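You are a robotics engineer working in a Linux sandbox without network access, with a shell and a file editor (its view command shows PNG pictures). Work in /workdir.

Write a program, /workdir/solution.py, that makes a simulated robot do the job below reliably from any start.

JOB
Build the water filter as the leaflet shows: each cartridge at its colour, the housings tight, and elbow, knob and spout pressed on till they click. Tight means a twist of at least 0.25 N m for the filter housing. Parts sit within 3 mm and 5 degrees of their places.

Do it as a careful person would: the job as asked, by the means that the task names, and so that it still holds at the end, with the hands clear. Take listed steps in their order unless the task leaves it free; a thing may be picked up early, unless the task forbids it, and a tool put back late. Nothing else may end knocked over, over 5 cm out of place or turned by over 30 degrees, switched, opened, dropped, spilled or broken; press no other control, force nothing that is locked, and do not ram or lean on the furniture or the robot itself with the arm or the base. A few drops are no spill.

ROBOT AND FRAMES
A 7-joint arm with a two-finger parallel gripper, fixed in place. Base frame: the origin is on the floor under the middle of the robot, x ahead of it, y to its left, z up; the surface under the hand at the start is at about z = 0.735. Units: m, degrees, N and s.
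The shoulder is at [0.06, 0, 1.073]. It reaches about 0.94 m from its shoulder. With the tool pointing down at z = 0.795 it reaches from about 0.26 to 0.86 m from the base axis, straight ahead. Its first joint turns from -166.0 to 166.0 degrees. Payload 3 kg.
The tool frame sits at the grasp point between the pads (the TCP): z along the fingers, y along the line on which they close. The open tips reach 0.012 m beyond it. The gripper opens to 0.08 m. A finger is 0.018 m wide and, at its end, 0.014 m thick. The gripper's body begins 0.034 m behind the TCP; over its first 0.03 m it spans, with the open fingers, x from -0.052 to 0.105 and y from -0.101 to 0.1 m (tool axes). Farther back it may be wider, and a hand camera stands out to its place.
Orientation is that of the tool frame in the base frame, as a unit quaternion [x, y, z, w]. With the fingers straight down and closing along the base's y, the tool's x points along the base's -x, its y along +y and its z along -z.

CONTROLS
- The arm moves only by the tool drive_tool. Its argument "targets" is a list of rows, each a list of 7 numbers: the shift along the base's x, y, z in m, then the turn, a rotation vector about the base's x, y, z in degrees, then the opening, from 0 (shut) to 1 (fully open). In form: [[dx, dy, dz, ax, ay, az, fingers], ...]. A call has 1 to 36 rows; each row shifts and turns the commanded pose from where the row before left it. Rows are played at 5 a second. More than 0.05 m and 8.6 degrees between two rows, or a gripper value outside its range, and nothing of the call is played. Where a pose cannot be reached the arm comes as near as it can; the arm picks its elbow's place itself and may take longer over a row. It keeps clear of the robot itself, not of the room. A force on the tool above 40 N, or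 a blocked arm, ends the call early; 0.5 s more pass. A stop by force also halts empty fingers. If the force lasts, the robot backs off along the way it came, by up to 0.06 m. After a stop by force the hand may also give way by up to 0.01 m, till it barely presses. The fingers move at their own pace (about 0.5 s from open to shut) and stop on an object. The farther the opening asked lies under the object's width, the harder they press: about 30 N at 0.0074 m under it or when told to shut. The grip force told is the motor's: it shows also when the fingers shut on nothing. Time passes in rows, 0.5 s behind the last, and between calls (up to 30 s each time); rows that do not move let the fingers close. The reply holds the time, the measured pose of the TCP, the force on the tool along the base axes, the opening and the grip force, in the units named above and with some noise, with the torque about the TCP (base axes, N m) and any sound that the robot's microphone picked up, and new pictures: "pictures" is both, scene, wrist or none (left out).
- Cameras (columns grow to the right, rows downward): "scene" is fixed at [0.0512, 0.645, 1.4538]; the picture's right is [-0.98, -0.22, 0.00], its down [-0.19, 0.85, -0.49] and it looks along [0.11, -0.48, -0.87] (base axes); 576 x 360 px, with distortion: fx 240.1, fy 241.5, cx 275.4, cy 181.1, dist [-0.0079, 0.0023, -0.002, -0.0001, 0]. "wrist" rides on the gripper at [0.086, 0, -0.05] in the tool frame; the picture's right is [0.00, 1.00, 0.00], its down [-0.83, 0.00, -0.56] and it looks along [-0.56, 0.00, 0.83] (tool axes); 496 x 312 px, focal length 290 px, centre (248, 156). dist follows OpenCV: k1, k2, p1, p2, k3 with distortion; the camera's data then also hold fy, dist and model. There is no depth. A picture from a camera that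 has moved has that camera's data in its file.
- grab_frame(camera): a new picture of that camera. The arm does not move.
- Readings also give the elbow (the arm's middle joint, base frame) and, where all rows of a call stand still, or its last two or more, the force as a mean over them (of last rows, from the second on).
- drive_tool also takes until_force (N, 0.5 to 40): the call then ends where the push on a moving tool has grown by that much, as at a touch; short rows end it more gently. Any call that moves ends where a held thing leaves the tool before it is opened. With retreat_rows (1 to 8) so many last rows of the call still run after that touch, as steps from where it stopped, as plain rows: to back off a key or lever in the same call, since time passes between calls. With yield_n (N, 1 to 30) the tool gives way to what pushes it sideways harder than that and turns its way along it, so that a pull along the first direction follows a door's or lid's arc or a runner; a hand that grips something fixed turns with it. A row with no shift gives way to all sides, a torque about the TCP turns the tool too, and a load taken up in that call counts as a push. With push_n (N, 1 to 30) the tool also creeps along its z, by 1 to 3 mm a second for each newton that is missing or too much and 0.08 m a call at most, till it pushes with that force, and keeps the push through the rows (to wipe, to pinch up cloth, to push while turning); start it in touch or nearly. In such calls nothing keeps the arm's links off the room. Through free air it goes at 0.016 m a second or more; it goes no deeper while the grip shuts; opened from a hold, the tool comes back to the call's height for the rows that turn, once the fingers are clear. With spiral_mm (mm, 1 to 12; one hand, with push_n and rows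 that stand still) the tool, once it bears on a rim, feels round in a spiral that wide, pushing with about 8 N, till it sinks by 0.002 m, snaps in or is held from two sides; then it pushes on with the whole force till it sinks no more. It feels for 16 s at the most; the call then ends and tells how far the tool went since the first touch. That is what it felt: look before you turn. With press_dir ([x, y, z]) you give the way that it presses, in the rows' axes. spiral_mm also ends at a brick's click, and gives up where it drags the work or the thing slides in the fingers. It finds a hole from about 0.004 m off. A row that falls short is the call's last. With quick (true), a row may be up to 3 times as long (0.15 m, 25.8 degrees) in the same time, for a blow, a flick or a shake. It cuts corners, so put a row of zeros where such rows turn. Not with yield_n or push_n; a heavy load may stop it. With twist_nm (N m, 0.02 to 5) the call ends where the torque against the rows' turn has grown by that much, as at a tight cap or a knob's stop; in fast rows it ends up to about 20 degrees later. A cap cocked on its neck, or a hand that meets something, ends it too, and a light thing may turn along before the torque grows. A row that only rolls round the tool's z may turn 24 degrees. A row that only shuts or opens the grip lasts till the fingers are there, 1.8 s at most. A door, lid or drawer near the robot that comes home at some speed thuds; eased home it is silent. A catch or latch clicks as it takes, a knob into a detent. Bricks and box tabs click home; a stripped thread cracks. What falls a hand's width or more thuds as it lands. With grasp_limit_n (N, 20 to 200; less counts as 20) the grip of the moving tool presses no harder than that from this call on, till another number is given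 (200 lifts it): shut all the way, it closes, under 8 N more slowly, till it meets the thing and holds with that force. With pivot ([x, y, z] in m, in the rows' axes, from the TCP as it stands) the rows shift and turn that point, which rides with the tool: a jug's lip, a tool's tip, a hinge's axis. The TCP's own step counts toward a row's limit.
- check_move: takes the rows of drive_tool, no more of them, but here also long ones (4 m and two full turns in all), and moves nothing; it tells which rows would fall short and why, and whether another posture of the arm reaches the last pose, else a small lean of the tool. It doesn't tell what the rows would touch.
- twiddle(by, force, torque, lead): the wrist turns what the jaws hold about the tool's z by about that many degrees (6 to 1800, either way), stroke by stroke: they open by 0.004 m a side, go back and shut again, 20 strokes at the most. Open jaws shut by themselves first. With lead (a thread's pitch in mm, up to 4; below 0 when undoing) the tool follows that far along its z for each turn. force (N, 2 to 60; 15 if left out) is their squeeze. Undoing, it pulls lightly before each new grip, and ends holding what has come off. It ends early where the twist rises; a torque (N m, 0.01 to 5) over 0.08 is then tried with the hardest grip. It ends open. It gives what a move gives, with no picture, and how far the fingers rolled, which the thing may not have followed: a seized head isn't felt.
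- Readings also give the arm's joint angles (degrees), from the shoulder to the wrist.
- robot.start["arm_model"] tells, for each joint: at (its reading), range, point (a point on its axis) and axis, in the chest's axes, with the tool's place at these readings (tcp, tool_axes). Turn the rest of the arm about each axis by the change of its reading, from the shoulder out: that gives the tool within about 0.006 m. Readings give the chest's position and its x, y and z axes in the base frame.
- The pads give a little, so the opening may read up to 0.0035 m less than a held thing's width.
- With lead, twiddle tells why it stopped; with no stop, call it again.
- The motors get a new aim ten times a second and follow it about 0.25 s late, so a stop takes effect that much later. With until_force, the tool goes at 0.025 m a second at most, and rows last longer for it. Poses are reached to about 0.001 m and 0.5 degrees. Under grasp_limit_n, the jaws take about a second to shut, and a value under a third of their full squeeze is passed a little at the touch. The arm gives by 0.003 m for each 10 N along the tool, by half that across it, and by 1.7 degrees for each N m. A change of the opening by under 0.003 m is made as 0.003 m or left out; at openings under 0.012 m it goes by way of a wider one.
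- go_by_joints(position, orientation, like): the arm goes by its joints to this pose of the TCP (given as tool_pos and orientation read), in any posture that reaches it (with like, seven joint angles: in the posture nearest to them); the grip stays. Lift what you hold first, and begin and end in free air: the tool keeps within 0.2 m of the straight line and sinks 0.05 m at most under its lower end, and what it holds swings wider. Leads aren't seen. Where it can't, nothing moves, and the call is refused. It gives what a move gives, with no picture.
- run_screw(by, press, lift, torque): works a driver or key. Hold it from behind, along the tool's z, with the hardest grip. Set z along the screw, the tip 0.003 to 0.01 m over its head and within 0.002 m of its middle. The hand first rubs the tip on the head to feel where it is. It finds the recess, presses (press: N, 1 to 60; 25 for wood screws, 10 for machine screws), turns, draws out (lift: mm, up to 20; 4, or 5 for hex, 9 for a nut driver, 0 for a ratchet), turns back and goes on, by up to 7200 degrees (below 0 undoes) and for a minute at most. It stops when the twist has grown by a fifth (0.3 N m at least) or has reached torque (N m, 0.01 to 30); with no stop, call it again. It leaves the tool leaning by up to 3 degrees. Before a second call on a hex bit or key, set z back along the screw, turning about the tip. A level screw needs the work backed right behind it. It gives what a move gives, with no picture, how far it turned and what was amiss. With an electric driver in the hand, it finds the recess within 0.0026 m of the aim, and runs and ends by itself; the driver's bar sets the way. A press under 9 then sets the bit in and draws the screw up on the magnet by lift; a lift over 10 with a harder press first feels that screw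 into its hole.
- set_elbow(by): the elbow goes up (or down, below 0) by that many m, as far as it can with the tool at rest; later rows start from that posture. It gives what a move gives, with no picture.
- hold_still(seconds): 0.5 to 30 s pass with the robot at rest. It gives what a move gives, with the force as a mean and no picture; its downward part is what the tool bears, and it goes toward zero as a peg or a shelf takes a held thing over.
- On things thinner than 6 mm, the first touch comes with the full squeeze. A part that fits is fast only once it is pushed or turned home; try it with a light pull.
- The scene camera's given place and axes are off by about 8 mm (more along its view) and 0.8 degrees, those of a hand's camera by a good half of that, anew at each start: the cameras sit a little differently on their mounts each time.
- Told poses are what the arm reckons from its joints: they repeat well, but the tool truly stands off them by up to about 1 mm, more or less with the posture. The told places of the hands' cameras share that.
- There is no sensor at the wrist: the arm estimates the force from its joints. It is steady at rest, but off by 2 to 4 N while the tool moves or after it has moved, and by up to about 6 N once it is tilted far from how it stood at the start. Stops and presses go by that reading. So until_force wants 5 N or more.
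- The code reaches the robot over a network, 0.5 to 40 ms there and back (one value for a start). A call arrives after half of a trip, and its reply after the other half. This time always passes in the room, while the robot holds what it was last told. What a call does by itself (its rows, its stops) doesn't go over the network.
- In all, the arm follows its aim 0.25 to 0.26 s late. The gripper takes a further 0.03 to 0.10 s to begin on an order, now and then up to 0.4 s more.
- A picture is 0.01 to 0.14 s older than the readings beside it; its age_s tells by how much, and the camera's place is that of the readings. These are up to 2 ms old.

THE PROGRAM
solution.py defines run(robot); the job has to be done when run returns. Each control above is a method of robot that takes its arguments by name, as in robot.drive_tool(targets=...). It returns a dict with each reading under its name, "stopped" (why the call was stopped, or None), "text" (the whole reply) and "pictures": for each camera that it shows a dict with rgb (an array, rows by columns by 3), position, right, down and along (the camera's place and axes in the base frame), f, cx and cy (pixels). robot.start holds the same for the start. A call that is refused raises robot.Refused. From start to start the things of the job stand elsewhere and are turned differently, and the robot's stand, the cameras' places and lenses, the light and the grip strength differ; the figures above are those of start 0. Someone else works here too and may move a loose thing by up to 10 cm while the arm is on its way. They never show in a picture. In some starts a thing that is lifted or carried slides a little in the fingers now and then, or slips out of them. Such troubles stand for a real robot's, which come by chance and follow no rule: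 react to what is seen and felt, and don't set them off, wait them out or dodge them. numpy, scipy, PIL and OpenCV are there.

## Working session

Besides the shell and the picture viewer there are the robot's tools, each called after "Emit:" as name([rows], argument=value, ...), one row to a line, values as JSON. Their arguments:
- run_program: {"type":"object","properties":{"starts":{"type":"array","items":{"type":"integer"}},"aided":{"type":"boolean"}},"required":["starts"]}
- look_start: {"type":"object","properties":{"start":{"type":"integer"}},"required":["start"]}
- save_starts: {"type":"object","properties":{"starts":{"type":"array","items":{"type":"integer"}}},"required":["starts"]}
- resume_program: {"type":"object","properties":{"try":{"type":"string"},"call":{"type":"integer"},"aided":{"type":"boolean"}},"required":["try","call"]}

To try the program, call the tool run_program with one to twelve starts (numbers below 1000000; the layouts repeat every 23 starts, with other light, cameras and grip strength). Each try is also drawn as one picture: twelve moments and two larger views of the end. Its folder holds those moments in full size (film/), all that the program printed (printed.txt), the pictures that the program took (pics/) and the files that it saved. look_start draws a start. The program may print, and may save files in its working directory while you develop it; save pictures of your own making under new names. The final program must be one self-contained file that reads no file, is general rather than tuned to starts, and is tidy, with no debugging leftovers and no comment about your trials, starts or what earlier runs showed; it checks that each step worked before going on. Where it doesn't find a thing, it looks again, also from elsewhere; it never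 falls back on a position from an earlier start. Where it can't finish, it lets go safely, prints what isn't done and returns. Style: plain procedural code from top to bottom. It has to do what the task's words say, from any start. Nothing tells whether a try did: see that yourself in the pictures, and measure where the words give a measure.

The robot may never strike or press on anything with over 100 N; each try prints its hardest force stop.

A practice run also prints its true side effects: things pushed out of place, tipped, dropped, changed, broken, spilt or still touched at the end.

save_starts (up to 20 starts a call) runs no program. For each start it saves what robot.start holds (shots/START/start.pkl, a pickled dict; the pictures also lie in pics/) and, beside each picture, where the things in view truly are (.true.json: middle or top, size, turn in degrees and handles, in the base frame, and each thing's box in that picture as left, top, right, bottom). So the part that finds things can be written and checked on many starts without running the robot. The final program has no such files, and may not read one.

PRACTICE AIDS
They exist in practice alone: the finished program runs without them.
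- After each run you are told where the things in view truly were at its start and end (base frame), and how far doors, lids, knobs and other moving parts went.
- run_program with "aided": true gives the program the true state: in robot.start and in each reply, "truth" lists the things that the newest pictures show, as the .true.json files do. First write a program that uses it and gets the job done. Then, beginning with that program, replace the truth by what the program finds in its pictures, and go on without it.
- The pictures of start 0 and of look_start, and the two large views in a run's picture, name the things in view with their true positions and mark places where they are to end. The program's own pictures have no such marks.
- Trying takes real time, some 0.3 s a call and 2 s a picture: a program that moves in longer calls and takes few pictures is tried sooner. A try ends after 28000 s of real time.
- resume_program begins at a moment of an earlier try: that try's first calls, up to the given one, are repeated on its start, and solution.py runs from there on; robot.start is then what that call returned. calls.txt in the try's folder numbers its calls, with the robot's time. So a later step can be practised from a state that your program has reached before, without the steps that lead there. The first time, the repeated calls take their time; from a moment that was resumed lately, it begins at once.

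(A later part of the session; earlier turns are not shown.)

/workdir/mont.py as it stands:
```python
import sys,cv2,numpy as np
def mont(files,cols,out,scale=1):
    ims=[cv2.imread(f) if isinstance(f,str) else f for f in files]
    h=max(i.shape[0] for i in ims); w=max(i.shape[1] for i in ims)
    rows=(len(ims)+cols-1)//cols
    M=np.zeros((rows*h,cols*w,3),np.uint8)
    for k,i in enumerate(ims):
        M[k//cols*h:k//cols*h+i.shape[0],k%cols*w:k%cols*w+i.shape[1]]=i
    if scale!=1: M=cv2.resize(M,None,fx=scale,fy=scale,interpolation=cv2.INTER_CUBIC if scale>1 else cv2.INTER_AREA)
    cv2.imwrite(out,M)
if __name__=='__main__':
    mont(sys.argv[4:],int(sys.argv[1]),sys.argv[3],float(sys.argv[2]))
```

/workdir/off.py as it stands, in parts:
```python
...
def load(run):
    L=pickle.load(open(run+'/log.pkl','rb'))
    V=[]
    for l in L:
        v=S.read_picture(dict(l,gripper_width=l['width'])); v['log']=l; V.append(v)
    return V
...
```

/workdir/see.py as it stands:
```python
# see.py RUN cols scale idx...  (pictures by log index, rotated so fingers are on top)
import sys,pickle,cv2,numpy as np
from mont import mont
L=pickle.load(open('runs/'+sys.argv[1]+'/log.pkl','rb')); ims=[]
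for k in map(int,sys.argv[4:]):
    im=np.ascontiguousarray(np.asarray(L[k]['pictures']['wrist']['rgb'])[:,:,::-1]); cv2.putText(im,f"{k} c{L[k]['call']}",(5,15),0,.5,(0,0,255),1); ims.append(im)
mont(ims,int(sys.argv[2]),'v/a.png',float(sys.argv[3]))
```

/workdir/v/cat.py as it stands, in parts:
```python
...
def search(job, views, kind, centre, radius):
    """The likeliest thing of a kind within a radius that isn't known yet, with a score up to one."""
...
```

```bash
cd /workdir && for r in 022_start4 029_start6 029_start18; do echo == $r; grep -v "turned\|base_seen\|still_there\|gripped\|stub\|lower\|inspect\|insert failed\|line_up" runs/$r/out.txt | grep -B1 -A5 "left the tool" | grep -v "seal" | cut -c1-175 | sed 's/err.*cost/cost/; s/drive_tool stopped: stopped//; s/; the commanded pose is now the measured one//' | head -48; done
```

```text
== 022_start4
   [call 67  in row 4: the held thing left the tool] [0.6042, 0.2915, 0.8597] [60.4, 33.8, -33.9, 111.2,
   measure_grip 0.78 gain 0.7 [-1.77 -0.07  8.62] [ 0.26 -0.26 -0.03]
   measure_grip 0.76 gain 0.11 [ 0.04  0.05 -0.18] [-0.06 -0.42  0.03]
--
[320 p110] ('sediment', -90.0, 0) at [595.  15. 785.]  cost 0.1 tilt 10 h 79 yaw 0 direct
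   [call 328  in row 13: the held thing left the tool] [0.6441, 0.1711, 1.0101] [41.3, 21.5, -28.2, 99.7
   [call 328 heard thud, thud]
!! dropped sediment 328
   find_again sediment 25 [0.0, 0.0] moved [ 0.63  2.19 -0.05]
   find_again sediment 200 [0.59, 0.0] moved [ -87.79 -156.69  -43.21]
   find_again sediment 40 [0.46, 0.62] moved [-0.36 -0.04  0.02]
--
   [call 386  in row 2: the force on the tool passed its limit at 52 N (the readings are from after the stop); the commanded pose is now the measure
   [call 387  in row 4: the held thing left the tool] [0.5998, 0.0136, 0.8725] [1.7, 51.9, -26.0, 94.4, 
!! dropped housing 387
   find_again housing 25 [0.37, 0.52] moved [-5.23  4.35  0.28]
[395 p131] ('housing', -90.0, 0) at [599.  18. 796.] cost 0.2 tilt 10 h 103 yaw 0 direct
   measure_grip 0.96 gain 0.01 [-0.16 -0.09 -0.27] [ 0.01 -0.13  0.  ]
   measure_grip 0.73 gain 0.01 [-0.07  0.05  0.07] [ 0.   -0.03  0.  ]
== 029_start6
   [call 103  in row 14: the held thing left the tool] [0.592, 0.4846, 0.8601] [21.4, 48.2, 27.7, 83.6, 
   measure_grip 0.68 gain 0.27 [-1.91  0.01  0.5 ] [-0.01  0.47 -0.01] ERR [-0.   0.4 -1. ] tilt 0/180
--
[296 p89] ('housing', 0.0, 0) at [328. 596. 773.] cost 5.1 tilt 80 h 59 yaw 0 stop [164. 514. 735.] up 1.00
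   [call 304  in row 7: the held thing left the tool] [0.2656, 0.5739, 0.8229] [41.2, 44.2, 38.9, 101.7,
!! dropped housing 304
   find_again housing 35 [0.45, 0.04] moved [ 36.23  -0.22 -22.36]
[313 p93] ('housing', 0.0, 0) at [305. 573. 773.] cost 5.1 tilt -50 h 95 yaw 0 stop [164. 514. 735.] up 1.00
   measure_grip 0.78 gain 0.02 [ 0.27 -0.43  0.12] [ 0.13  0.14 -0.13] ERR [-0.9 -0.3  0.8] tilt 0/1
   find_again housing 35 [0.32, 0.46] moved [ 0.65 -1.04  0.13]
[336 p99] ('housing', 0.0, 0) at [165. 513. 796.] cost 0.4 tilt 10 h 103 yaw 0 direct
   [call 344  in row 1: the held thing left the tool] [0.1647, 0.5138, 0.8746] [25.7, 29.6, 53.8, 123.5,
!! dropped housing 344
   find_again housing 35 [0.31, 0.46] moved [-5.7   1.18  0.31]
[352 p103] ('housing', 0.0, 0) at [159. 515. 796.] cost 0.4 tilt 10 h 103 yaw 0 direct
   measure_grip 0.88 gain 0.0 [-0.47 -0.03  0.19] [-0.   -0.18 -0.  ] ERR [-1.3  1.3 -0.3] tilt 0/0
   measure_grip 0.83 gain 0.0 [-0.4   0.04  0.24] [0.05 0.03 0.01] ERR [-2.   0.9  0. ] tilt 0/1
== 029_start18
   [call 109  in row 1: the held thing left the tool] [0.583, 0.5442, 0.8281] [40.4, 57.2, 10.3, 66.0, -
   measure_grip 0.39 gain 0.71 [-7.36 -0.16 16.91] [ 0.28 -4.43  0.03] ERR [-0.9  0.5 -6.4] tilt 4/2
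   measure_grip 0.92 gain 0.07 [ 4.2   0.09 -5.3 ] [-0.36  5.12  0.02] ERR [-0.7 -0.1  0.7] tilt 5/6
--
[176 p63] ('carbon', 0.0, 0) at [611. 141. 784.] cost 0.2 tilt 10 h 79 yaw 0 direct
   [call 184  in row 11: the held thing left the tool] [0.639, 0.2597, 1.0097] [18.0, 23.7, 8.1, 93.7, -
   [call 184 heard thud]
!! dropped carbon 184
   find_again carbon 35 [0.02, 0.0] moved [-12.71  27.97   0.02]
   find_again carbon 220 [0.59, 0.0] moved [  27.79 -110.38  -32.01]
   find_again carbon 45 [0.53, 0.68] moved [-0.36  0.2   0.43]
--
[371 p111] ('housing', 0.0, 0) at [580.  28. 797.] cost 0.3 tilt 10 h 103 yaw 0 direct
   [call 379  in row 10: the held thing left the tool] [0.6094, 0.0868, 1.0347] [-57.9, 25.8, 75.2, 110.
   [call 379 heard thud]
!! dropped housing 379
   find_again housing 35 [0.11, 0.02] moved [ 46.63  14.15 -17.61]
   find_again housing 220 [0.47, 0.01] moved [ 76.78  41.82 -22.1 ]
   find_again housing 45 [0.43, 0.57] moved [-0.23  0.24 -0.33]
--
[493 p137] ('housing', 90.0, 0) at [300. 733. 762.] cost 4.7 tilt 90 h 75 yaw 0 stop [580.  29. 735.] up 1.00
   [call 501  in row 12: the held thing left the tool] [0.3652, 0.6684, 1.0103] [26.1, 58.3, 65.9, 68.0,
   [call 501 heard thud]
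!! dropped housing 501
   [call 502 heard thud, thud]
   find_again housing 35 [0.0, 0.0] moved [ -8.75 -35.36  -0.01]
   find_again housing 220 [0.02, 0.0] moved [ 161.4  -125.17   34.52]
```

```bash
cd /workdir && tail -22 runs/029_start13/out.txt | cut -c1-190 | sed 's/err.*cost/cost/'; python3 see.py 029_start13 3 0.9 88 89 90 91 92 93 94 95 96
```

```text
   find_again sediment 35 [0.39, 0.56] moved [-0.38 -0.05  0.83]
[227 p77] ('sediment', -90.0, 0) at [567. 115. 785.]  cost 0.4 tilt 15 h 79 yaw 0 direct
   still_there 0.82 0.36 [0.4  0.08 0.  ]
   gripped 32.6 34.1
   lower 33.4 [-0.14  0.26] [-0.2, 0.7, -1.1] 
   measure_grip 0.32 gain 0.11 [11.38 -0.14 30.1 ] [ 0.21 12.19  0.03] ERR [  6.8  -4.7 -27. ] tilt 12/180
   base_seen 1.0 [-0.2  -0.2   0.09] [ 0.    0.   -0.24]
   lower -6.6 [-0.16 -0.58] [-1.1, 1.0, 1.9] 
   base_seen 0.97 [-0.44 -0.08 -0.01] [-0.   -0.   -0.27]
   inspect [0.31 0.28 0.25] 0.01 [ 0.21  0.41 -2.24] [-0.01 -0.59 -0.01]
!! not well sediment 247 True
   find_again sediment 35 [0.01, 0.01] moved [1.59 1.45 0.12]
   find_again sediment 220 [0.47, 0.01] moved [-119.63  -26.58  -81.45]
   find_again sediment 45 [0.47, 0.6] moved [0.17 0.08 0.15]
[267 p91] ('sediment', -90.0, 0) at [502. 498. 766.] err [-0.01  1.39  1.52] yaw 177.1 NO PLAN
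   find_again sediment 35 [0.47, 0.63] moved [-0.06 -0.26 -0.25]
[273 p94] ('sediment', -90.0, 0) at [502. 498. 765.] err [-0.07  1.13  1.27] yaw -178.5 NO PLAN
   find_again sediment 35 [0.46, 0.63] moved [0.01 0.24 0.37]
[279 p97] ('sediment', -90.0, 0) at [502. 498. 766.] err [-0.06  1.37  1.64] yaw 177.3 NO PLAN
   find_again sediment 35 [0.51, 0.66] moved [-0.2   0.   -0.17]
[285 p100] ('sediment', -90.0, 0) at [502. 498. 765.] err [-0.26  1.37  1.47] yaw -179.9 NO PLAN
Not done: sediment, housing, housing, housing, elbow, knob, spout
```

View /workdir/v/a.png

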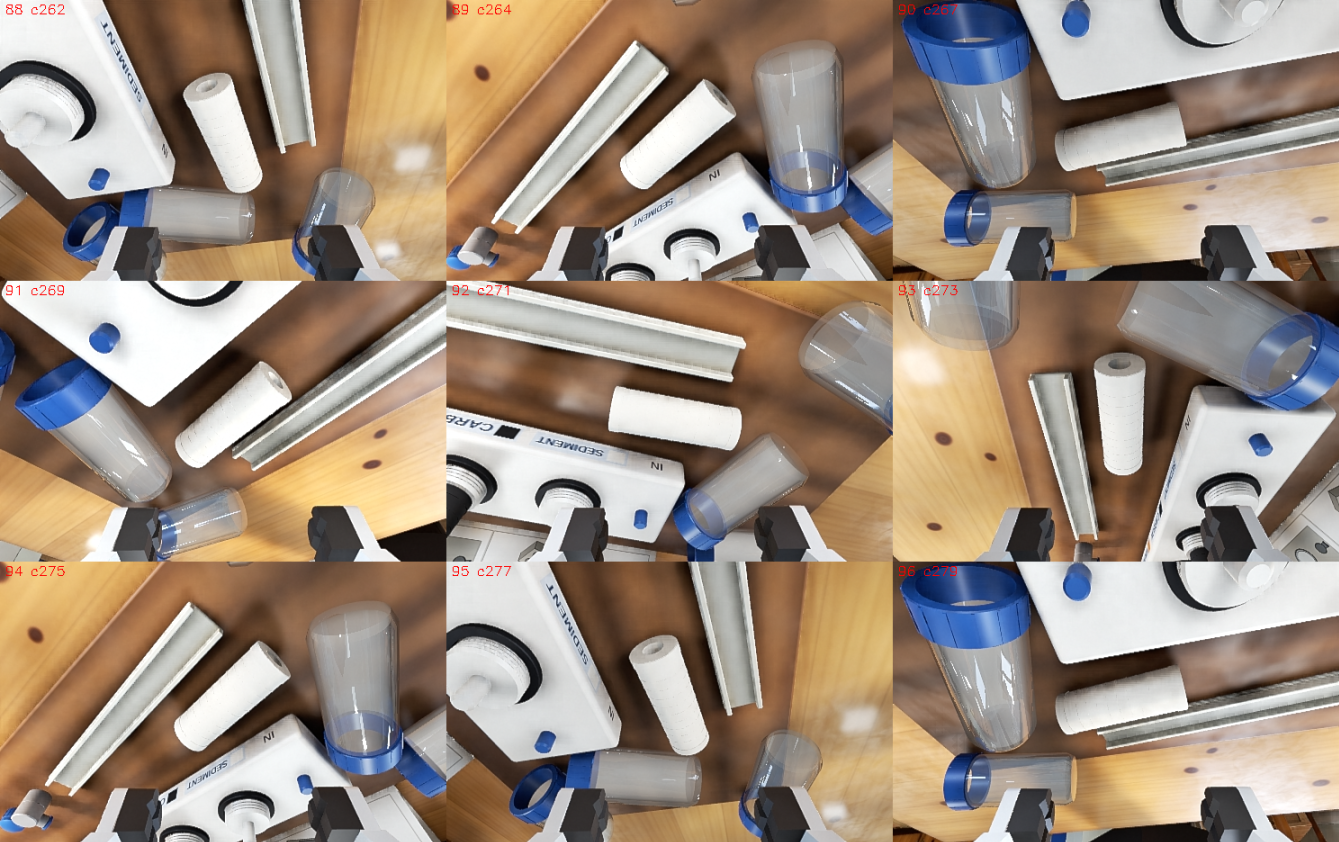

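```bash
cd /workdir && python3 - <<'E'
import pickle,glob,numpy as np
for r in sorted(glob.glob('runs/02[269]_*'))+sorted(glob.glob('runs/01[5-9]_*'))+sorted(glob.glob('runs/02[01]_*')):
    try: L=pickle.load(open(r+'/log.pkl','rb'))
    except Exception: continue
    seen={}; out=[]
    for k,l in enumerate(L):
        for t in l['truth']:
            if t['name'] in ('housing seal','filter housing'): continue
            c=np.array(t['centre'])*1000
            if t['name'] in seen and np.linalg.norm(c-seen[t['name']][0])>12 and abs(c[2]-seen[t['name']][0][2])<3 and not seen[t['name']][2]: out.append((t['name'],seen[t['name']][1],k,(c-seen[t['name']][0]).round().tolist()))
            moved=t['name'] in seen and (seen[t['name']][2] or np.linalg.norm(c-seen[t['name']][0])>12)
            seen[t['name']]=(c,k,moved)
    if out: print(r,out)
E
sed -n '128,200p' runs/029_start8/trace.txt | grep -v "pictures" | cut -c1-200 | sed 's/ q\[[^]]*\]//' | sed -n '5,34p'; python3 see.py 029_start8 3 0.8 46 48 49 50 52 53 55 58 59
```

```text
runs/026_start5 [('inlet elbow', 120, 121, [-13.0, -118.0, 0.0])]
runs/029_start10 [('seal rest', 43, 44, [12.0, -10.0, 0.0])]
runs/029_start8 [('seal rest', 49, 51, [-30.0, -5.0, 0.0])]
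134 17r d[-128.5  -22.5  -30.1] a[ 24.   -5.8 -88.2] o77  -> p[ 623.3 -328.3  917.9] f[1.7, 2.6, -0.4] w77.2 g0.1  
136 1r d[0. 0. 0.] a[0. 0. 0.] o77  -> p[ 623.4 -328.4  917.8] f[1.7, 2.5, -0.2] w77.2 g0.1  
137 21r d[ 88.   77.6 -91.3] a[ -0.8  26.4 -90.7] o77  -> p[ 711.4 -250.6  827. ] f[-0.2, 1.8, 0.8] w77.2 g0.1  
139 8r d[ -0.1  -0.1 -28. ] a[ 0.1  0.  -0. ] o77 {'until_force': 7.0} -> p[ 711.7 -250.8  798.6] f[0.5, 0.9, -0.1] w77.2 g0.1  
140 1r d[0. 0. 0.] a[0. 0. 0.] o56  -> p[ 711.6 -250.8  798.5] f[0.5, 1.0, 0.2] w56.1 g0.1  
141 1r d[0. 0. 0.] a[0. 0. 0.] o0  -> p[ 711.1 -252.   800.9] f[-0.6, -0.1, 2.7] w45.1 g41.6  
142 2r d[ 0.  0. 11.] a[0. 0. 0.] o0 {'until_force': 15} -> p[ 710.  -251.   805.6] f[-1.1, 1.2, -8.8] w43.8 g42.2  
143 10r d[ 2.  -1.  20.4] a[ 9.7 12.7 31.2] o0  -> p[ 714.  -253.1  831.5] f[2.1, -1.9, -5.4] w43.8 g41.9  
144 2r d[-1.2  1.2 -3. ] a[-0.  -0.1  0.6] o0  -> p[ 713.1 -251.6  828. ] f[1.5, 0.4, -5.8] w43.8 g42.0  
146 2r d[-0.2 -0.2 -9.6] a[-0.1  0.   0. ] o0 {'until_force': 7.0} -> p[ 712.6 -251.   818.1] f[0.1, 0.1, -6.6] w43.3 g42.0  
148 1r d[ 2.5 -2.  -2.9] a[ 2.1 -3.6 -1.1] o0  -> p[ 714.1 -252.8  815. ] f[-4.1, 1.3, -10.0] w43.3 g42.0  
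149 6r d[  0.5  -0.3 -10.3] a[ 0.3  0.1 -0.4] o0 {'until_force': 7.0} -> p[ 715.6 -253.8  805.4] f[1.7, -1.1, -7.0] w43.3 g42.0  
151 4r d[-0.2  0.1 -7.5] a[ 0.8  1.4 -0. ] o0 {'until_force': 7.0} -> p[ 715.8 -252.9  803.3] f[-0.8, -0.3, -9.5] w43.3 g42.3 stopped in row 4: the force on the tool cha
152 1r d[0. 0. 0.] a[0. 0. 0.] o77  -> p[ 715.1 -253.1  803.6] f[0.7, 1.3, 0.0] w77.4 g0.1  
153 3r d[-0.6 -1.5 28.9] a[0. 0. 0.] o77  -> p[ 714.1 -254.   831.8] f[0.6, 2.5, -0.3] w77.4 g0.1  
154 12r d[11.  16.2 89.1] a[-7.3 11.6 62.1] o77  -> p[ 725.7 -237.8  921.5] f[-0.4, 0.9, 1.5] w77.4 g0.1  
156 20r d[-53.3  72.4  41.8] a[  -4.9  -40.6 -100. ] o77  -> p[ 672.8 -165.1  963.3] f[-0.2, 1.5, -0.5] w77.4 g0.1  
158 32r d[  56.7 -119.7  -56.5] a[ 11.4   4.5 179.7] o77  -> p[ 729.6 -285.1  906.6] f[-3.0, 1.9, -0.8] w77.4 g0.1  
160 24r d[-11.   33.  -21.1] a[ -15.    16.5 -133.4] o77  -> p[ 717.7 -252.5  886. ] f[1.0, 2.0, 0.7] w77.4 g0.0  
162 14r d[-2.1 20.7 -2.1] a[-15.2  -9.4 -74.2] o77  -> p[ 715.3 -231.1  883.4] f[0.6, 0.3, -1.0] w77.4 g0.1  
164 1r d[0. 0. 0.] a[0. 0. 0.] o77  -> p[ 715.6 -231.4  884.2] f[-0.6, -0.3, -1.2] w77.4 g0.2  
165 25r d[  0.  -17.7 -46.3] a[  9.6  39.7 135.9] o77  -> p[ 715.7 -248.   838.5] f[-1.2, 1.1, 0.6] w77.4 g0.1  
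167 10r d[ -0.2  -0.7 -38.2] a[-0.  -0.1 -0. ] o77 {'until_force': 7.0} -> p[ 715.9 -248.8  800.7] f[-0.6, 1.2, 0.4] w77.4 g0.1  
168 1r d[0. 0. 0.] a[0. 0. 0.] o56  -> p[ 715.8 -248.6  800.5] f[-2.0, 2.8, 0.8] w56.5 g0.5  
169 1r d[0. 0. 0.] a[0. 0. 0.] o0  -> p[ 715.7 -248.6  800.7] f[0.1, 4.3, 0.8] w55.0 g41.8  
170 2r d[ 0.  0. 11.] a[0. 0. 0.] o0 {'until_force': 15} -> p[ 715.2 -249.3  811.3] f[-0.4, 0.6, -1.6] w55.0 g41.9  
171 16r d[-5.1 -1.8 14.7] a[  6.1 -23.9 -65.7] o0  -> p[ 714.2 -250.4  860.6] f[-0.6, 0.9, 0.5] w0.0 g29.5 stopped in row 5: the held thing left the tool; the commanded 
172 1r d[0. 0. 0.] a[0. 0. 0.] o77  -> p[ 714.2 -250.   860.5] f[-0.1, 1.4, 0.9] w77.0 g0.1  
173 2r d[-0.6  0.9 18. ] a[0. 0. 0.] o77  -> p[ 713.5 -249.4  878.5] f[0.7, 0.8, 1.2] w77.0 g0.0  
174 3r d[ 3.8 -0.4 53.3] a[  2.1   3.3 -10.7] o77  -> p[ 717.4 -249.4  932.2] f[-0.3, -0.1, 0.1] w77.0 g0.2  
```

View /workdir/v/a.png

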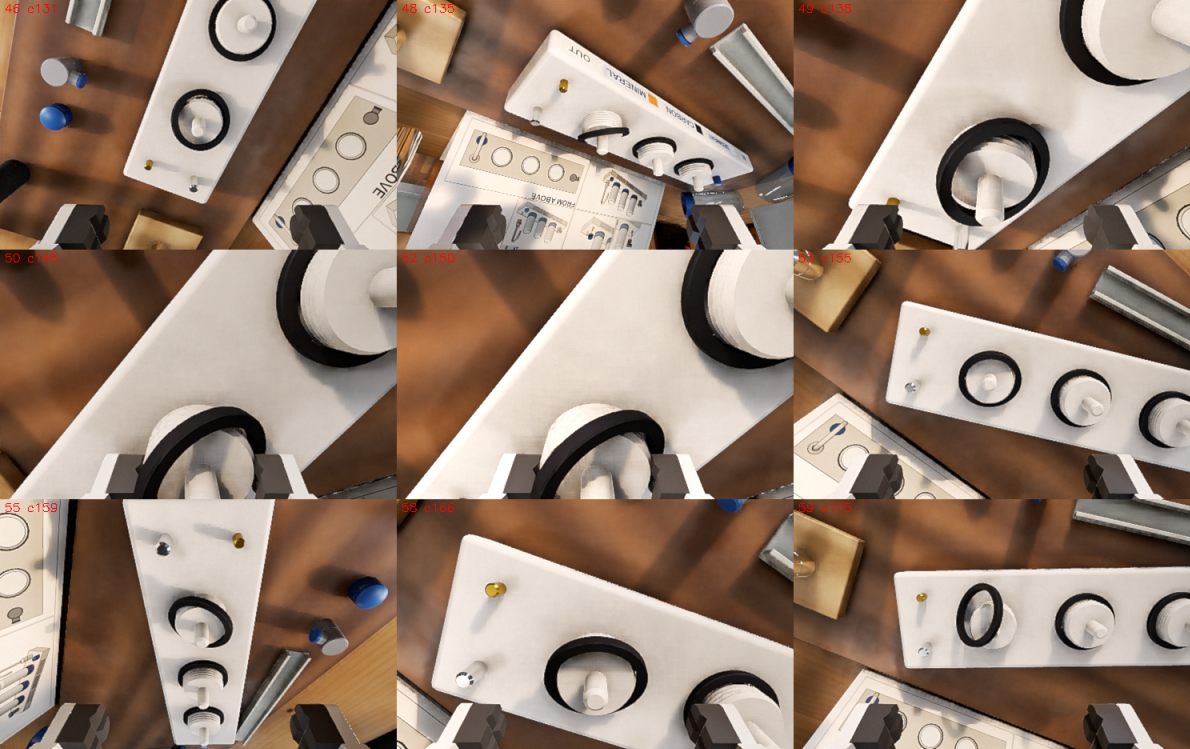

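```bash
cd /workdir && grep -h "measure_grip" runs/02[69]_*/out.txt | python3 -c "
import sys,re,numpy as np
n=0
for l in sys.stdin:
    m=re.search(r'ERR \[(.*?)\]',l)
    if m:
        n+=1; e=np.array(m.group(1).split(),float)
        if np.hypot(*e[:2])>2.6 or abs(e[2])>3: print(l.strip())
print(n)"; python3 - <<'E'
import pickle
H=pickle.load(open('/workdir/runs/029_start13/held.pkl','rb')); print([(h['kind'],h['pic']) for h in H])
E
python3 see.py 029_start13 2 1.5 78 79; grep -A3 "^\[1[0-4]. " runs/029_start11/out.txt | cut -c1-130; sed -n '112p;123p;135p' runs/029_start11/trace.txt | cut -c1-200
```

```text
measure_grip 0.76 gain 0.08 [ 1.15 -0.23  0.01] [-0.15  1.9   0.01] ERR [ 0.2 -2.6  0.4] tilt 2/0
measure_grip 0.36 gain 0.27 [ 2.1   0.24 -3.26] [0.47 2.13 0.02] ERR [ -9.9 -14.1   7.2] tilt 2/5
measure_grip 0.61 gain 0.09 [-2.52 -0.55 -2.48] [  3.85 -13.48  -0.22] ERR [ -8.9 -13.1   8.5] tilt 14/3
measure_grip 0.23 gain 0.18 [-1.37 -0.13  0.45] [-1.6   2.17 -0.  ] ERR [ -5.4 -10.9  11.3] tilt 3/17
measure_grip 0.55 gain 0.01 [ 0.1  -0.06 -0.2 ] [-0.63 -0.78 -0.  ] ERR [ -6.5 -11.3  11.4] tilt 1/15
measure_grip 0.38 gain 0.15 [-3.94  0.06 -1.97] [-0.45  2.   -0.02] ERR [-3.1 -6.6 12.3] tilt 2/15
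measure_grip 0.3 gain 0.09 [-7.63  0.2   1.52] [-0.5  -0.25  0.01] ERR [ 0.4 -1.9  9.3] tilt 1/13
measure_grip 0.26 gain 0.0 [-0.44  0.03  0.19] [ 0.35 -0.16 -0.  ] ERR [ 0.  -1.   8.7] tilt 0/13
measure_grip 0.52 gain 0.03 [0.32 0.   0.22] [ 0.    0.68 -0.  ] ERR [-0.4 -1.2  8. ] tilt 1/10
measure_grip 0.69 gain 0.22 [0.58 0.56 7.14] [-0.06  0.95  0.05] ERR [-7.  -2.7 -2.4] tilt 1/2
measure_grip 0.73 gain 0.09 [-3.82 -0.26 -0.09] [ 0.02 -1.   -0.25] ERR [ 2.7  0.9 -2.9] tilt 1/1
measure_grip 0.61 gain 0.23 [ 1.24  0.21 -2.75] [-3.82  4.25 -0.21] ERR [ 1.  -2.2  4.5] tilt 6/8
measure_grip 0.56 gain 0.17 [-1.3  1.4  9.8] [-1.8  -2.92 -0.01] ERR [ 2.4 -5.5 -6. ] tilt 4/5
measure_grip 0.42 gain 0.09 [-0.13  0.2   4.27] [ 0.18  0.36 -0.  ] ERR [  2.7  -4.9 -10.6] tilt 0/9
measure_grip 0.44 gain 0.15 [-3.7  -0.55  0.11] [ 1.39 -1.98 -0.02] ERR [ -0.7  -4.6 -11.3] tilt 2/9
measure_grip 0.36 gain 0.08 [ 0.48 -0.92 -1.34] [1.33 0.98 0.01] ERR [ -0.5  -4.  -10.1] tilt 2/10
measure_grip 0.31 gain 0.13 [-2.39 -0.5   0.4 ] [ 1.18 -2.16 -0.  ] ERR [ 3.4 -0.3  2.2] tilt 3/1
measure_grip 0.32 gain 0.05 [0.24 0.37 0.25] [-0.85 -0.05 -0.  ] ERR [-14.   -8.7   7.9] tilt 1/39
measure_grip 0.31 gain 0.16 [ 2.06 -1.3   9.56] [ 2.98  2.56 -0.05] ERR [-3.  -1.   9.2] tilt 4/22
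measure_grip 0.3 gain 0.19 [ 0.15 -1.94  7.19] [ 2.32 -3.02  0.01] ERR [3.1 1.9 5.2] tilt 4/20
measure_grip 0.29 gain 0.08 [-4.17 -1.    3.53] [ 0.96 -0.65 -0.01] ERR [2.9 1.5 4.3] tilt 1/21
measure_grip 0.39 gain 0.12 [-2.48 -2.9   0.9 ] [ 2.93 -4.12 -0.26] ERR [3.3 0.7 5.7] tilt 5/21
measure_grip 0.36 gain 0.1 [-2.12 -1.38 -0.15] [ 1.07 -0.48 -0.01] ERR [ 1.  -1.   5.6] tilt 1/21
measure_grip 0.48 gain 0.16 [0.41 1.73 7.33] [-4.16  0.08  0.05] ERR [0.1 1.5 6.7] tilt 4/23
measure_grip 0.32 gain 0.11 [11.38 -0.14 30.1 ] [ 0.21 12.19  0.03] ERR [  6.8  -4.7 -27. ] tilt 12/180
measure_grip 0.39 gain 0.71 [-7.36 -0.16 16.91] [ 0.28 -4.43  0.03] ERR [-0.9  0.5 -6.4] tilt 4/2
measure_grip 0.6 gain 0.57 [-2.18 -0.28  4.99] [ 0.8  -8.79 -0.06] ERR [-1.3 -2.3  5. ] tilt 9/2
measure_grip 0.6 gain 0.09 [-8.8   0.07 15.04] [-0.1  -0.08  0.24] ERR [ -0.5   0.3 -17.8] tilt 90/90
measure_grip 0.87 gain 0.2 [ 1.02  0.48 -1.94] [-0.02  0.21  0.1 ] ERR [ -0.3   0.3 -14.7] tilt 90/90
measure_grip 0.8 gain 0.0 [ 0.06 -0.04  0.04] [-0.    0.04  0.04] ERR [ -0.6  -0.9 -14.8] tilt 90/90
measure_grip 0.83 gain 0.0 [ 0.06 -0.01 -0.17] [-0.01 -0.2   0.03] ERR [ -0.1  -0.4 -15.1] tilt 90/90
measure_grip 0.65 gain 0.01 [ 0.71  0.16 -0.14] [-0.1   0.19 -0.3 ] ERR [ 2.5  2.3 -1.7] tilt 0/3
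measure_grip 0.26 gain 0.14 [ 4.02 -0.06 -2.37] [3.48 2.47 0.02] ERR [-4.  -2.7 -1. ] tilt 4/32
measure_grip 0.22 gain 0.03 [-0.36  0.    0.28] [-0.04 -1.64 -0.  ] ERR [-3.3 -3.2 -2.2] tilt 2/29
measure_grip 0.67 gain 0.15 [-1.02  0.08  2.71] [0.23 4.68 0.02] ERR [ 1.5  2.3 -0.9] tilt 5/5
207
[('seal', 19), ('seal', 20), ('seal', 30), ('seal', 31), ('seal', 32), ('seal', 42), ('seal', 43), ('carbon', 51), ('mineral', 59), ('mineral', 65), ('sediment', 73), ('sediment', 79)]
[108 p40] ('seal', 90.0, 0) at [476. 475. 763.] err [0.28 0.37 0.56] yaw 34.8 cost 3.9 tilt -5 h 4 yaw 0 direct
   still_there 0.64 0.32 [0.06 0.21 0.  ]
!! pick_up: touched early seal 112 [ 1.92 -0.38  9.22] [0.8, -2.0, 1.9]
   find_again seal 35 [0.76, 0.91] moved [1.06 1.2  0.12]
[119 p44] ('seal', 90.0, 0) at [477. 477. 763.] err [0.34 0.57 0.68] yaw 34.8 cost 4.4 tilt -10 h 13 yaw 0 direct
   still_there 0.71 0.39 [ 0.21 -0.25 -0.  ]
!! pick_up: touched early seal 123 [-0.22  0.83  2.75] [1.0, 0.1, 0.4]
   find_again seal 35 [0.75, 0.91] moved [ 0.11 -0.45  0.05]
[130 p48] ('seal', 90.0, 0) at [477. 476. 763.] err [0.45 0.12 0.73] yaw 34.8 cost 4.4 tilt -10 h 13 yaw 0 direct
   still_there 0.74 0.39 [ 0.06 -0.26 -0.  ]
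!! pick_up: touched early seal 135 [-0.34  0.77  2.61] [2.5, -1.7, 5.5]
   find_again seal 35 [0.77, 0.89] moved [ 0.67  0.29 -0.11]
[142 p52] ('seal', 90.0, 0) at [478. 476. 763.] err [0.12 0.41 0.62] yaw 34.8 cost 4.5 tilt 10 h 13 yaw 0 direct
   still_there 0.7 0.44 [ 0.31 -0.1  -0.  ]
   gripped 26.6 35.4
   lower 54.6 [0.17 0.31] [0.7, 0.2, 1.8] 
112 8r d[ -0.1  -0.2 -29.8] a[ 0.1  0.1 -0. ] o77 {'until_force': 7.0} -> p[476.7 476.4 772.9] q[ 43  40   6 110 -10  25  11] f[0.8, -2.0, 1.9] w77.1 g0.0 stopped in row 7: the force on the tool chang
123 6r d[  0.3  -0.5 -21.8] a[ 0.1 -0.1 -0.2] o77 {'until_force': 7.0} -> p[479.9 476.4 775.2] q[  18   48   31  103  -21   41 -100] f[1.0, 0.1, 0.4] w77.1 g0.1 stopped in row 6: the force on the tool
135 6r d[  0.3   1.  -20.9] a[-0.1 -0.1  0. ] o77 {'until_force': 7.0} -> p[480.  475.5 775.1] q[ 21  46  28 104 -16  37 -95] f[2.5, -1.7, 5.5] w77.1 g0.0  
```

View /workdir/v/a.png

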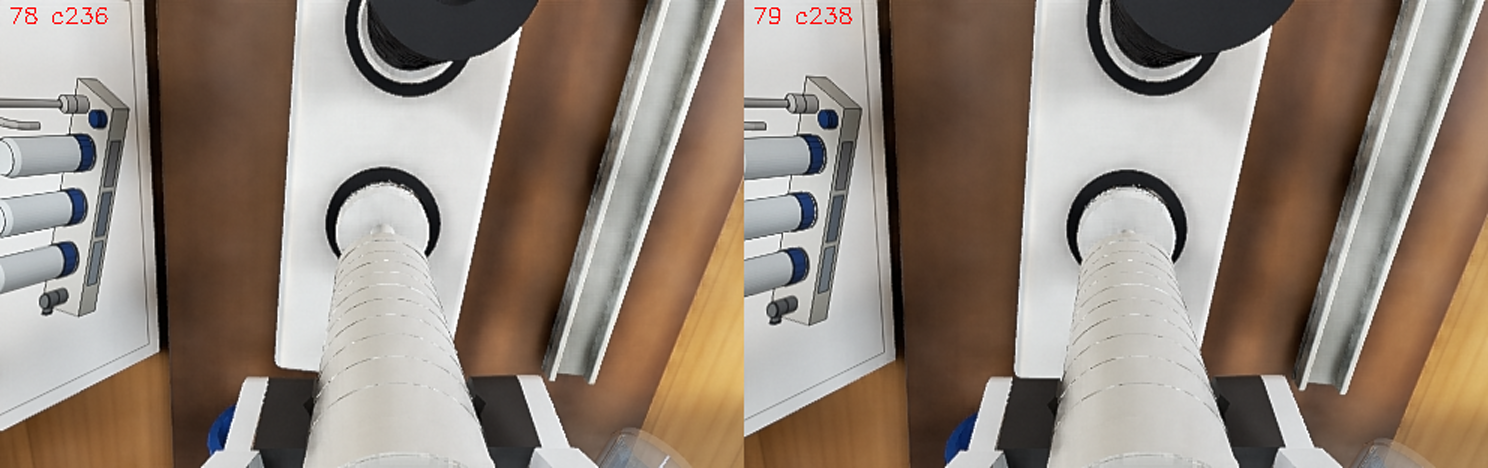

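```bash
cd /workdir && grep -n -B4 -A12 "15.04" runs/029_start*/out.txt | cut -c1-200 | sed 's/runs.029_//; s/stopped in row.*//' ; sed -n '2,28p' runs/029_start10/out.txt | cut -c1-140; grep -A40 "'knob'" runs/029_start10/out.txt | cut -c1-110 | head -48
```

```text
start7/out.txt-167-[451 p119] ('housing', 90.0, 0) at [486. 704. 775.] err [ 0.8  -0.05 -0.15] yaw 96.6 cost 8.9 tilt 120 h 11 yaw 0 stop [593. -29. 764.] up 0.00
start7/out.txt-168-   still_there 0.75 0.33 [-0.58 -0.27  0.  ]
start7/out.txt-169-   gripped 55.0 24.4
start7/out.txt-170-   lower 44.8 [-0.33 -0.  ] [0.0, -0.9, 0.6] 
start7/out.txt:171:   measure_grip 0.6 gain 0.09 [-8.8   0.07 15.04] [-0.1  -0.08  0.24] ERR [ -0.5   0.3 -17.8] tilt 90/90
start7/out.txt-172-   lower 7.9 [0.37 0.32] [0.0, 0.2, 1.0] 
start7/out.txt-173-   lower -8.0 [-0.18  0.26] [-2.2, 0.6, -0.5] 
start7/out.txt-174-   lower 45.3 [ 0.02 -0.04] [-3.2, -0.8, 2.6] 
start7/out.txt-175-   measure_grip 0.87 gain 0.2 [ 1.02  0.48 -1.94] [-0.02  0.21  0.1 ] ERR [ -0.3   0.3 -14.7] tilt 90/90
start7/out.txt-176-   lower 7.5 [0.34 0.52] [-2.8, -2.2, 0.2] 
start7/out.txt-177-   lower -8.2 [ 0.14 -0.27] [-3.5, -0.3, 1.3] 
start7/out.txt-178-   lower 45.1 [0.06 0.11] [-2.6, -3.6, 1.9] 
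start7/out.txt-179-   measure_grip 0.8 gain 0.0 [ 0.06 -0.04  0.04] [-0.    0.04  0.04] ERR [ -0.6  -0.9 -14.8] tilt 90/90
start7/out.txt-180-   lower 7.2 [-0.27  0.29] [-1.5, -2.1, 1.4] 
start7/out.txt-181-   lower -8.0 [-0.32  0.34] [-1.6, -3.1, 3.0] 
start7/out.txt-182-   lower 45.3 [ 0.67 -0.21] [-2.8, -3.0, 1.7] 
start7/out.txt-183-   measure_grip 0.83 gain 0.0 [ 0.06 -0.01 -0.17] [-0.01 -0.2   0.03] ERR [ -0.1  -0.4 -15.1] tilt 90/90
[31 p15] ('seal', -90.0, 0) at [436. 449. 763.] err [ 0.56 -0.39  0.83] yaw 40.1 cost 1.2 tilt 5 h 4 yaw 0 direct
   still_there 0.85 0.52 [0.36 0.39 0.  ]
   [call 37 drive_tool stopped: stopped in row 1: the force on the tool passed its limit at 40 N (the readings are from after the stop); the
   gripped 42.2 1.8
   lower 53.8 [-0.36  0.09] [-0.4, -0.5, 0.4] 
   base_seen 0.72 [ 0.57  0.16 -0.43] [-0.   -0.    0.15]
   stub 0.5 [0.21 0.15 0.  ]
   lower 34.4 [ 0.48 -0.04] [-0.5, -1.6, 0.0] 
   lower 24.5 [-0.55  0.44] [0.1, -0.2, 0.0] 
   measure_grip 0.36 gain 0.27 [ 2.1   0.24 -3.26] [0.47 2.13 0.02] ERR [ -9.9 -14.1   7.2] tilt 2/5
   lower 22.0 [-0.1  -0.43] [-1.6, -1.8, 1.3] stopped in row 5: the force on the tool changed by as much as was asked; the commanded pose no
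   measure_grip 0.61 gain 0.09 [-2.52 -0.55 -2.48] [  3.85 -13.48  -0.22] ERR [ -8.9 -13.1   8.5] tilt 14/3
   lower 25.7 [1.19 0.18] [-0.2, -1.1, 3.0] stopped in row 4: the force on the tool changed by as much as was asked; the commanded pose now 
   measure_grip 0.23 gain 0.18 [-1.37 -0.13  0.45] [-1.6   2.17 -0.  ] ERR [ -5.4 -10.9  11.3] tilt 3/17
   lower 25.0 [0.22 0.34] [0.4, 0.1, 1.3] stopped in row 4: the force on the tool changed by as much as was asked; the commanded pose now li
   measure_grip 0.55 gain 0.01 [ 0.1  -0.06 -0.2 ] [-0.63 -0.78 -0.  ] ERR [ -6.5 -11.3  11.4] tilt 1/15
   lower 25.2 [0.84 0.1 ] [-0.2, -1.4, 2.4] stopped in row 3: the force on the tool changed by as much as was asked; the commanded pose now 
   measure_grip 0.38 gain 0.15 [-3.94  0.06 -1.97] [-0.45  2.   -0.02] ERR [-3.1 -6.6 12.3] tilt 2/15
   lower 25.4 [0.6  1.12] [0.2, -1.1, 1.8] stopped in row 4: the force on the tool changed by as much as was asked; the commanded pose now l
   measure_grip 0.3 gain 0.09 [-7.63  0.2   1.52] [-0.5  -0.25  0.01] ERR [ 0.4 -1.9  9.3] tilt 1/13
   lower 20.8 [ 0.48 -0.5 ] [0.3, -1.2, 1.7] stopped in row 5: the force on the tool changed by as much as was asked; the commanded pose now
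   measure_grip 0.26 gain 0.0 [-0.44  0.03  0.19] [ 0.35 -0.16 -0.  ] ERR [ 0.  -1.   8.7] tilt 0/13
   lower 15.1 [0.8  1.32] [2.5, 0.8, 2.8] 
   measure_grip 0.52 gain 0.03 [0.32 0.   0.22] [ 0.    0.68 -0.  ] ERR [-0.4 -1.2  8. ] tilt 1/10
   lower 11.3 [0.47 0.46] [1.6, 1.1, 0.3] stopped in row 5: the force on the tool changed by as much as was asked; the commanded pose now li
   base_seen 0.92 [-0.19  0.1  -0.2 ] [-0.   -0.    0.07]
   inspect [0.83 0.88 0.53 0.53 0.61 0.56 0.46 0.41 0.54 0.53 0.56] 0.51 [-0.34 -0.13 -2.09] [-0.54 -0.6  -0.04]
[600 p152] ('knob', 157, -27) at [595. 282. 757.] err [ 0.73 -1.26  1.22] yaw 45.7 cost 2.8 tilt -15 h 16 yaw 
   still_there 0.8 0.37 [ 0.16 -0.04 -0.  ]
   gripped 25.8 35.0
   lower 19.8 [ 0.25 -0.28] [-2.0, 0.1, 1.4] 
   measure_grip 0.65 gain 0.0 [ 0.11 -0.01 -0.26] [-0.01  0.1   0.  ] ERR [ 0.5 -0.4  0.5] tilt 0/0
   base_seen 0.69 [-1.01  0.41  0.04] [-0.    0.    0.09]
   stub 0.85 [ 0.33 -1.44 -0.  ]
   lower 9.1 [0.38 0.67] [-1.4, -0.4, 1.6] stopped in row 9: the force on the tool changed by as much as was a
   lower 9.2 [0.02 0.26] [-0.7, -1.1, 0.7] stopped in row 8: the force on the tool changed by as much as was a
   lower 9.7 [-0.75  0.51] [-1.7, -1.5, 1.3] stopped in row 7: the force on the tool changed by as much as was
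   lower 8.6 [0.39 1.01] [-0.5, -0.2, -0.9] stopped in row 8: the force on the tool changed by as much as was 
   lower 9.2 [-1.08 -0.1 ] [-2.4, -0.8, 0.9] stopped in row 7: the force on the tool changed by as much as was
   lower 9.8 [ 0.12 -0.41] [-1.9, -2.3, 1.3] stopped in row 8: the force on the tool changed by as much as was
   lower 9.7 [ 0.46 -0.39] [-1.4, -0.7, 1.6] stopped in row 8: the force on the tool changed by as much as was
   lower 9.5 [ 0.74 -0.06] [-0.8, -0.9, 0.4] stopped in row 7: the force on the tool changed by as much as was
   lower 10.0 [0.54 0.06] [-1.2, -0.7, 0.6] stopped in row 7: the force on the tool changed by as much as was 
   lower 9.9 [0.44 0.11] [-1.0, -0.9, 0.9] stopped in row 7: the force on the tool changed by as much as was a
   lower 9.8 [0.15 0.75] [-1.6, -1.2, 1.2] stopped in row 8: the force on the tool changed by as much as was a
   lower 9.7 [-0.12  0.7 ] [-0.8, -1.0, 0.9] stopped in row 8: the force on the tool changed by as much as was
   lower 9.6 [0.72 0.1 ] [-1.4, -1.5, 0.7] stopped in row 7: the force on the tool changed by as much as was a
!! insert failed knob 649
   lower 20.0 [-0.23  0.25] [-1.1, -0.5, 0.3] 
   measure_grip 0.65 gain -0.0 [ 0.05 -0.01 -0.05] [-0.01  0.03  0.  ] ERR [ 0.2 -1.3  0.8] tilt 0/0
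   stub 0.85 [ 0.19 -1.5  -0.  ]
   lower 0.2 [-0.38  0.4 ] [-0.3, -0.5, 1.0] stopped in row 14: the force on the tool changed by as much as wa
   [call 657 heard snap]
   lower -1.2 [-0.34  0.81] [-0.8, -0.7, 1.1] stopped in row 12: the force on the tool changed by as much as w
   base_seen 0.75 [ 0.48  0.01 -0.08] [ 0.    0.   -0.27]
   inspect [0.84 0.84 0.33] 0.27 [-0.15  0.04 -1.87] [-0.57  0.33  0.01]
   find_again spout 35 [0.01, 0.14, 0.23] moved [-2.74 -4.06 -0.08]
[669 p162] ('spout', 157, 24) at [799. 308. 844.] err [ 1.59  2.39 -2.42] yaw -2.7 cost 0.4 tilt -10 h 165 yaw
   still_there 0.3 0.1 [-0.21 -0.16 -0.  ]
   gripped 9.2 35.0
   lower 28.1 [ 0.74 -0.36] [-0.2, -1.5, 0.2] 
   measure_grip 0.73 gain 0.09 [-3.82 -0.26 -0.09] [ 0.02 -1.   -0.25] ERR [ 2.7  0.9 -2.9] tilt 1/1
   base_seen 0.75 [ 0.14 -0.04 -0.09] [-0.    0.   -0.22]
   stub 0.0 [0. 0. 0.]
   lower -3.8 [0.5  1.11] [-2.0, 0.2, 4.2] 
   [call 683 heard snap]
   lower -4.9 [2.5  1.95] [-0.9, -0.5, 17.1] 
   base_seen 0.75 [ 0.1  -0.02 -0.2 ] [ 0.    0.   -0.22]
```

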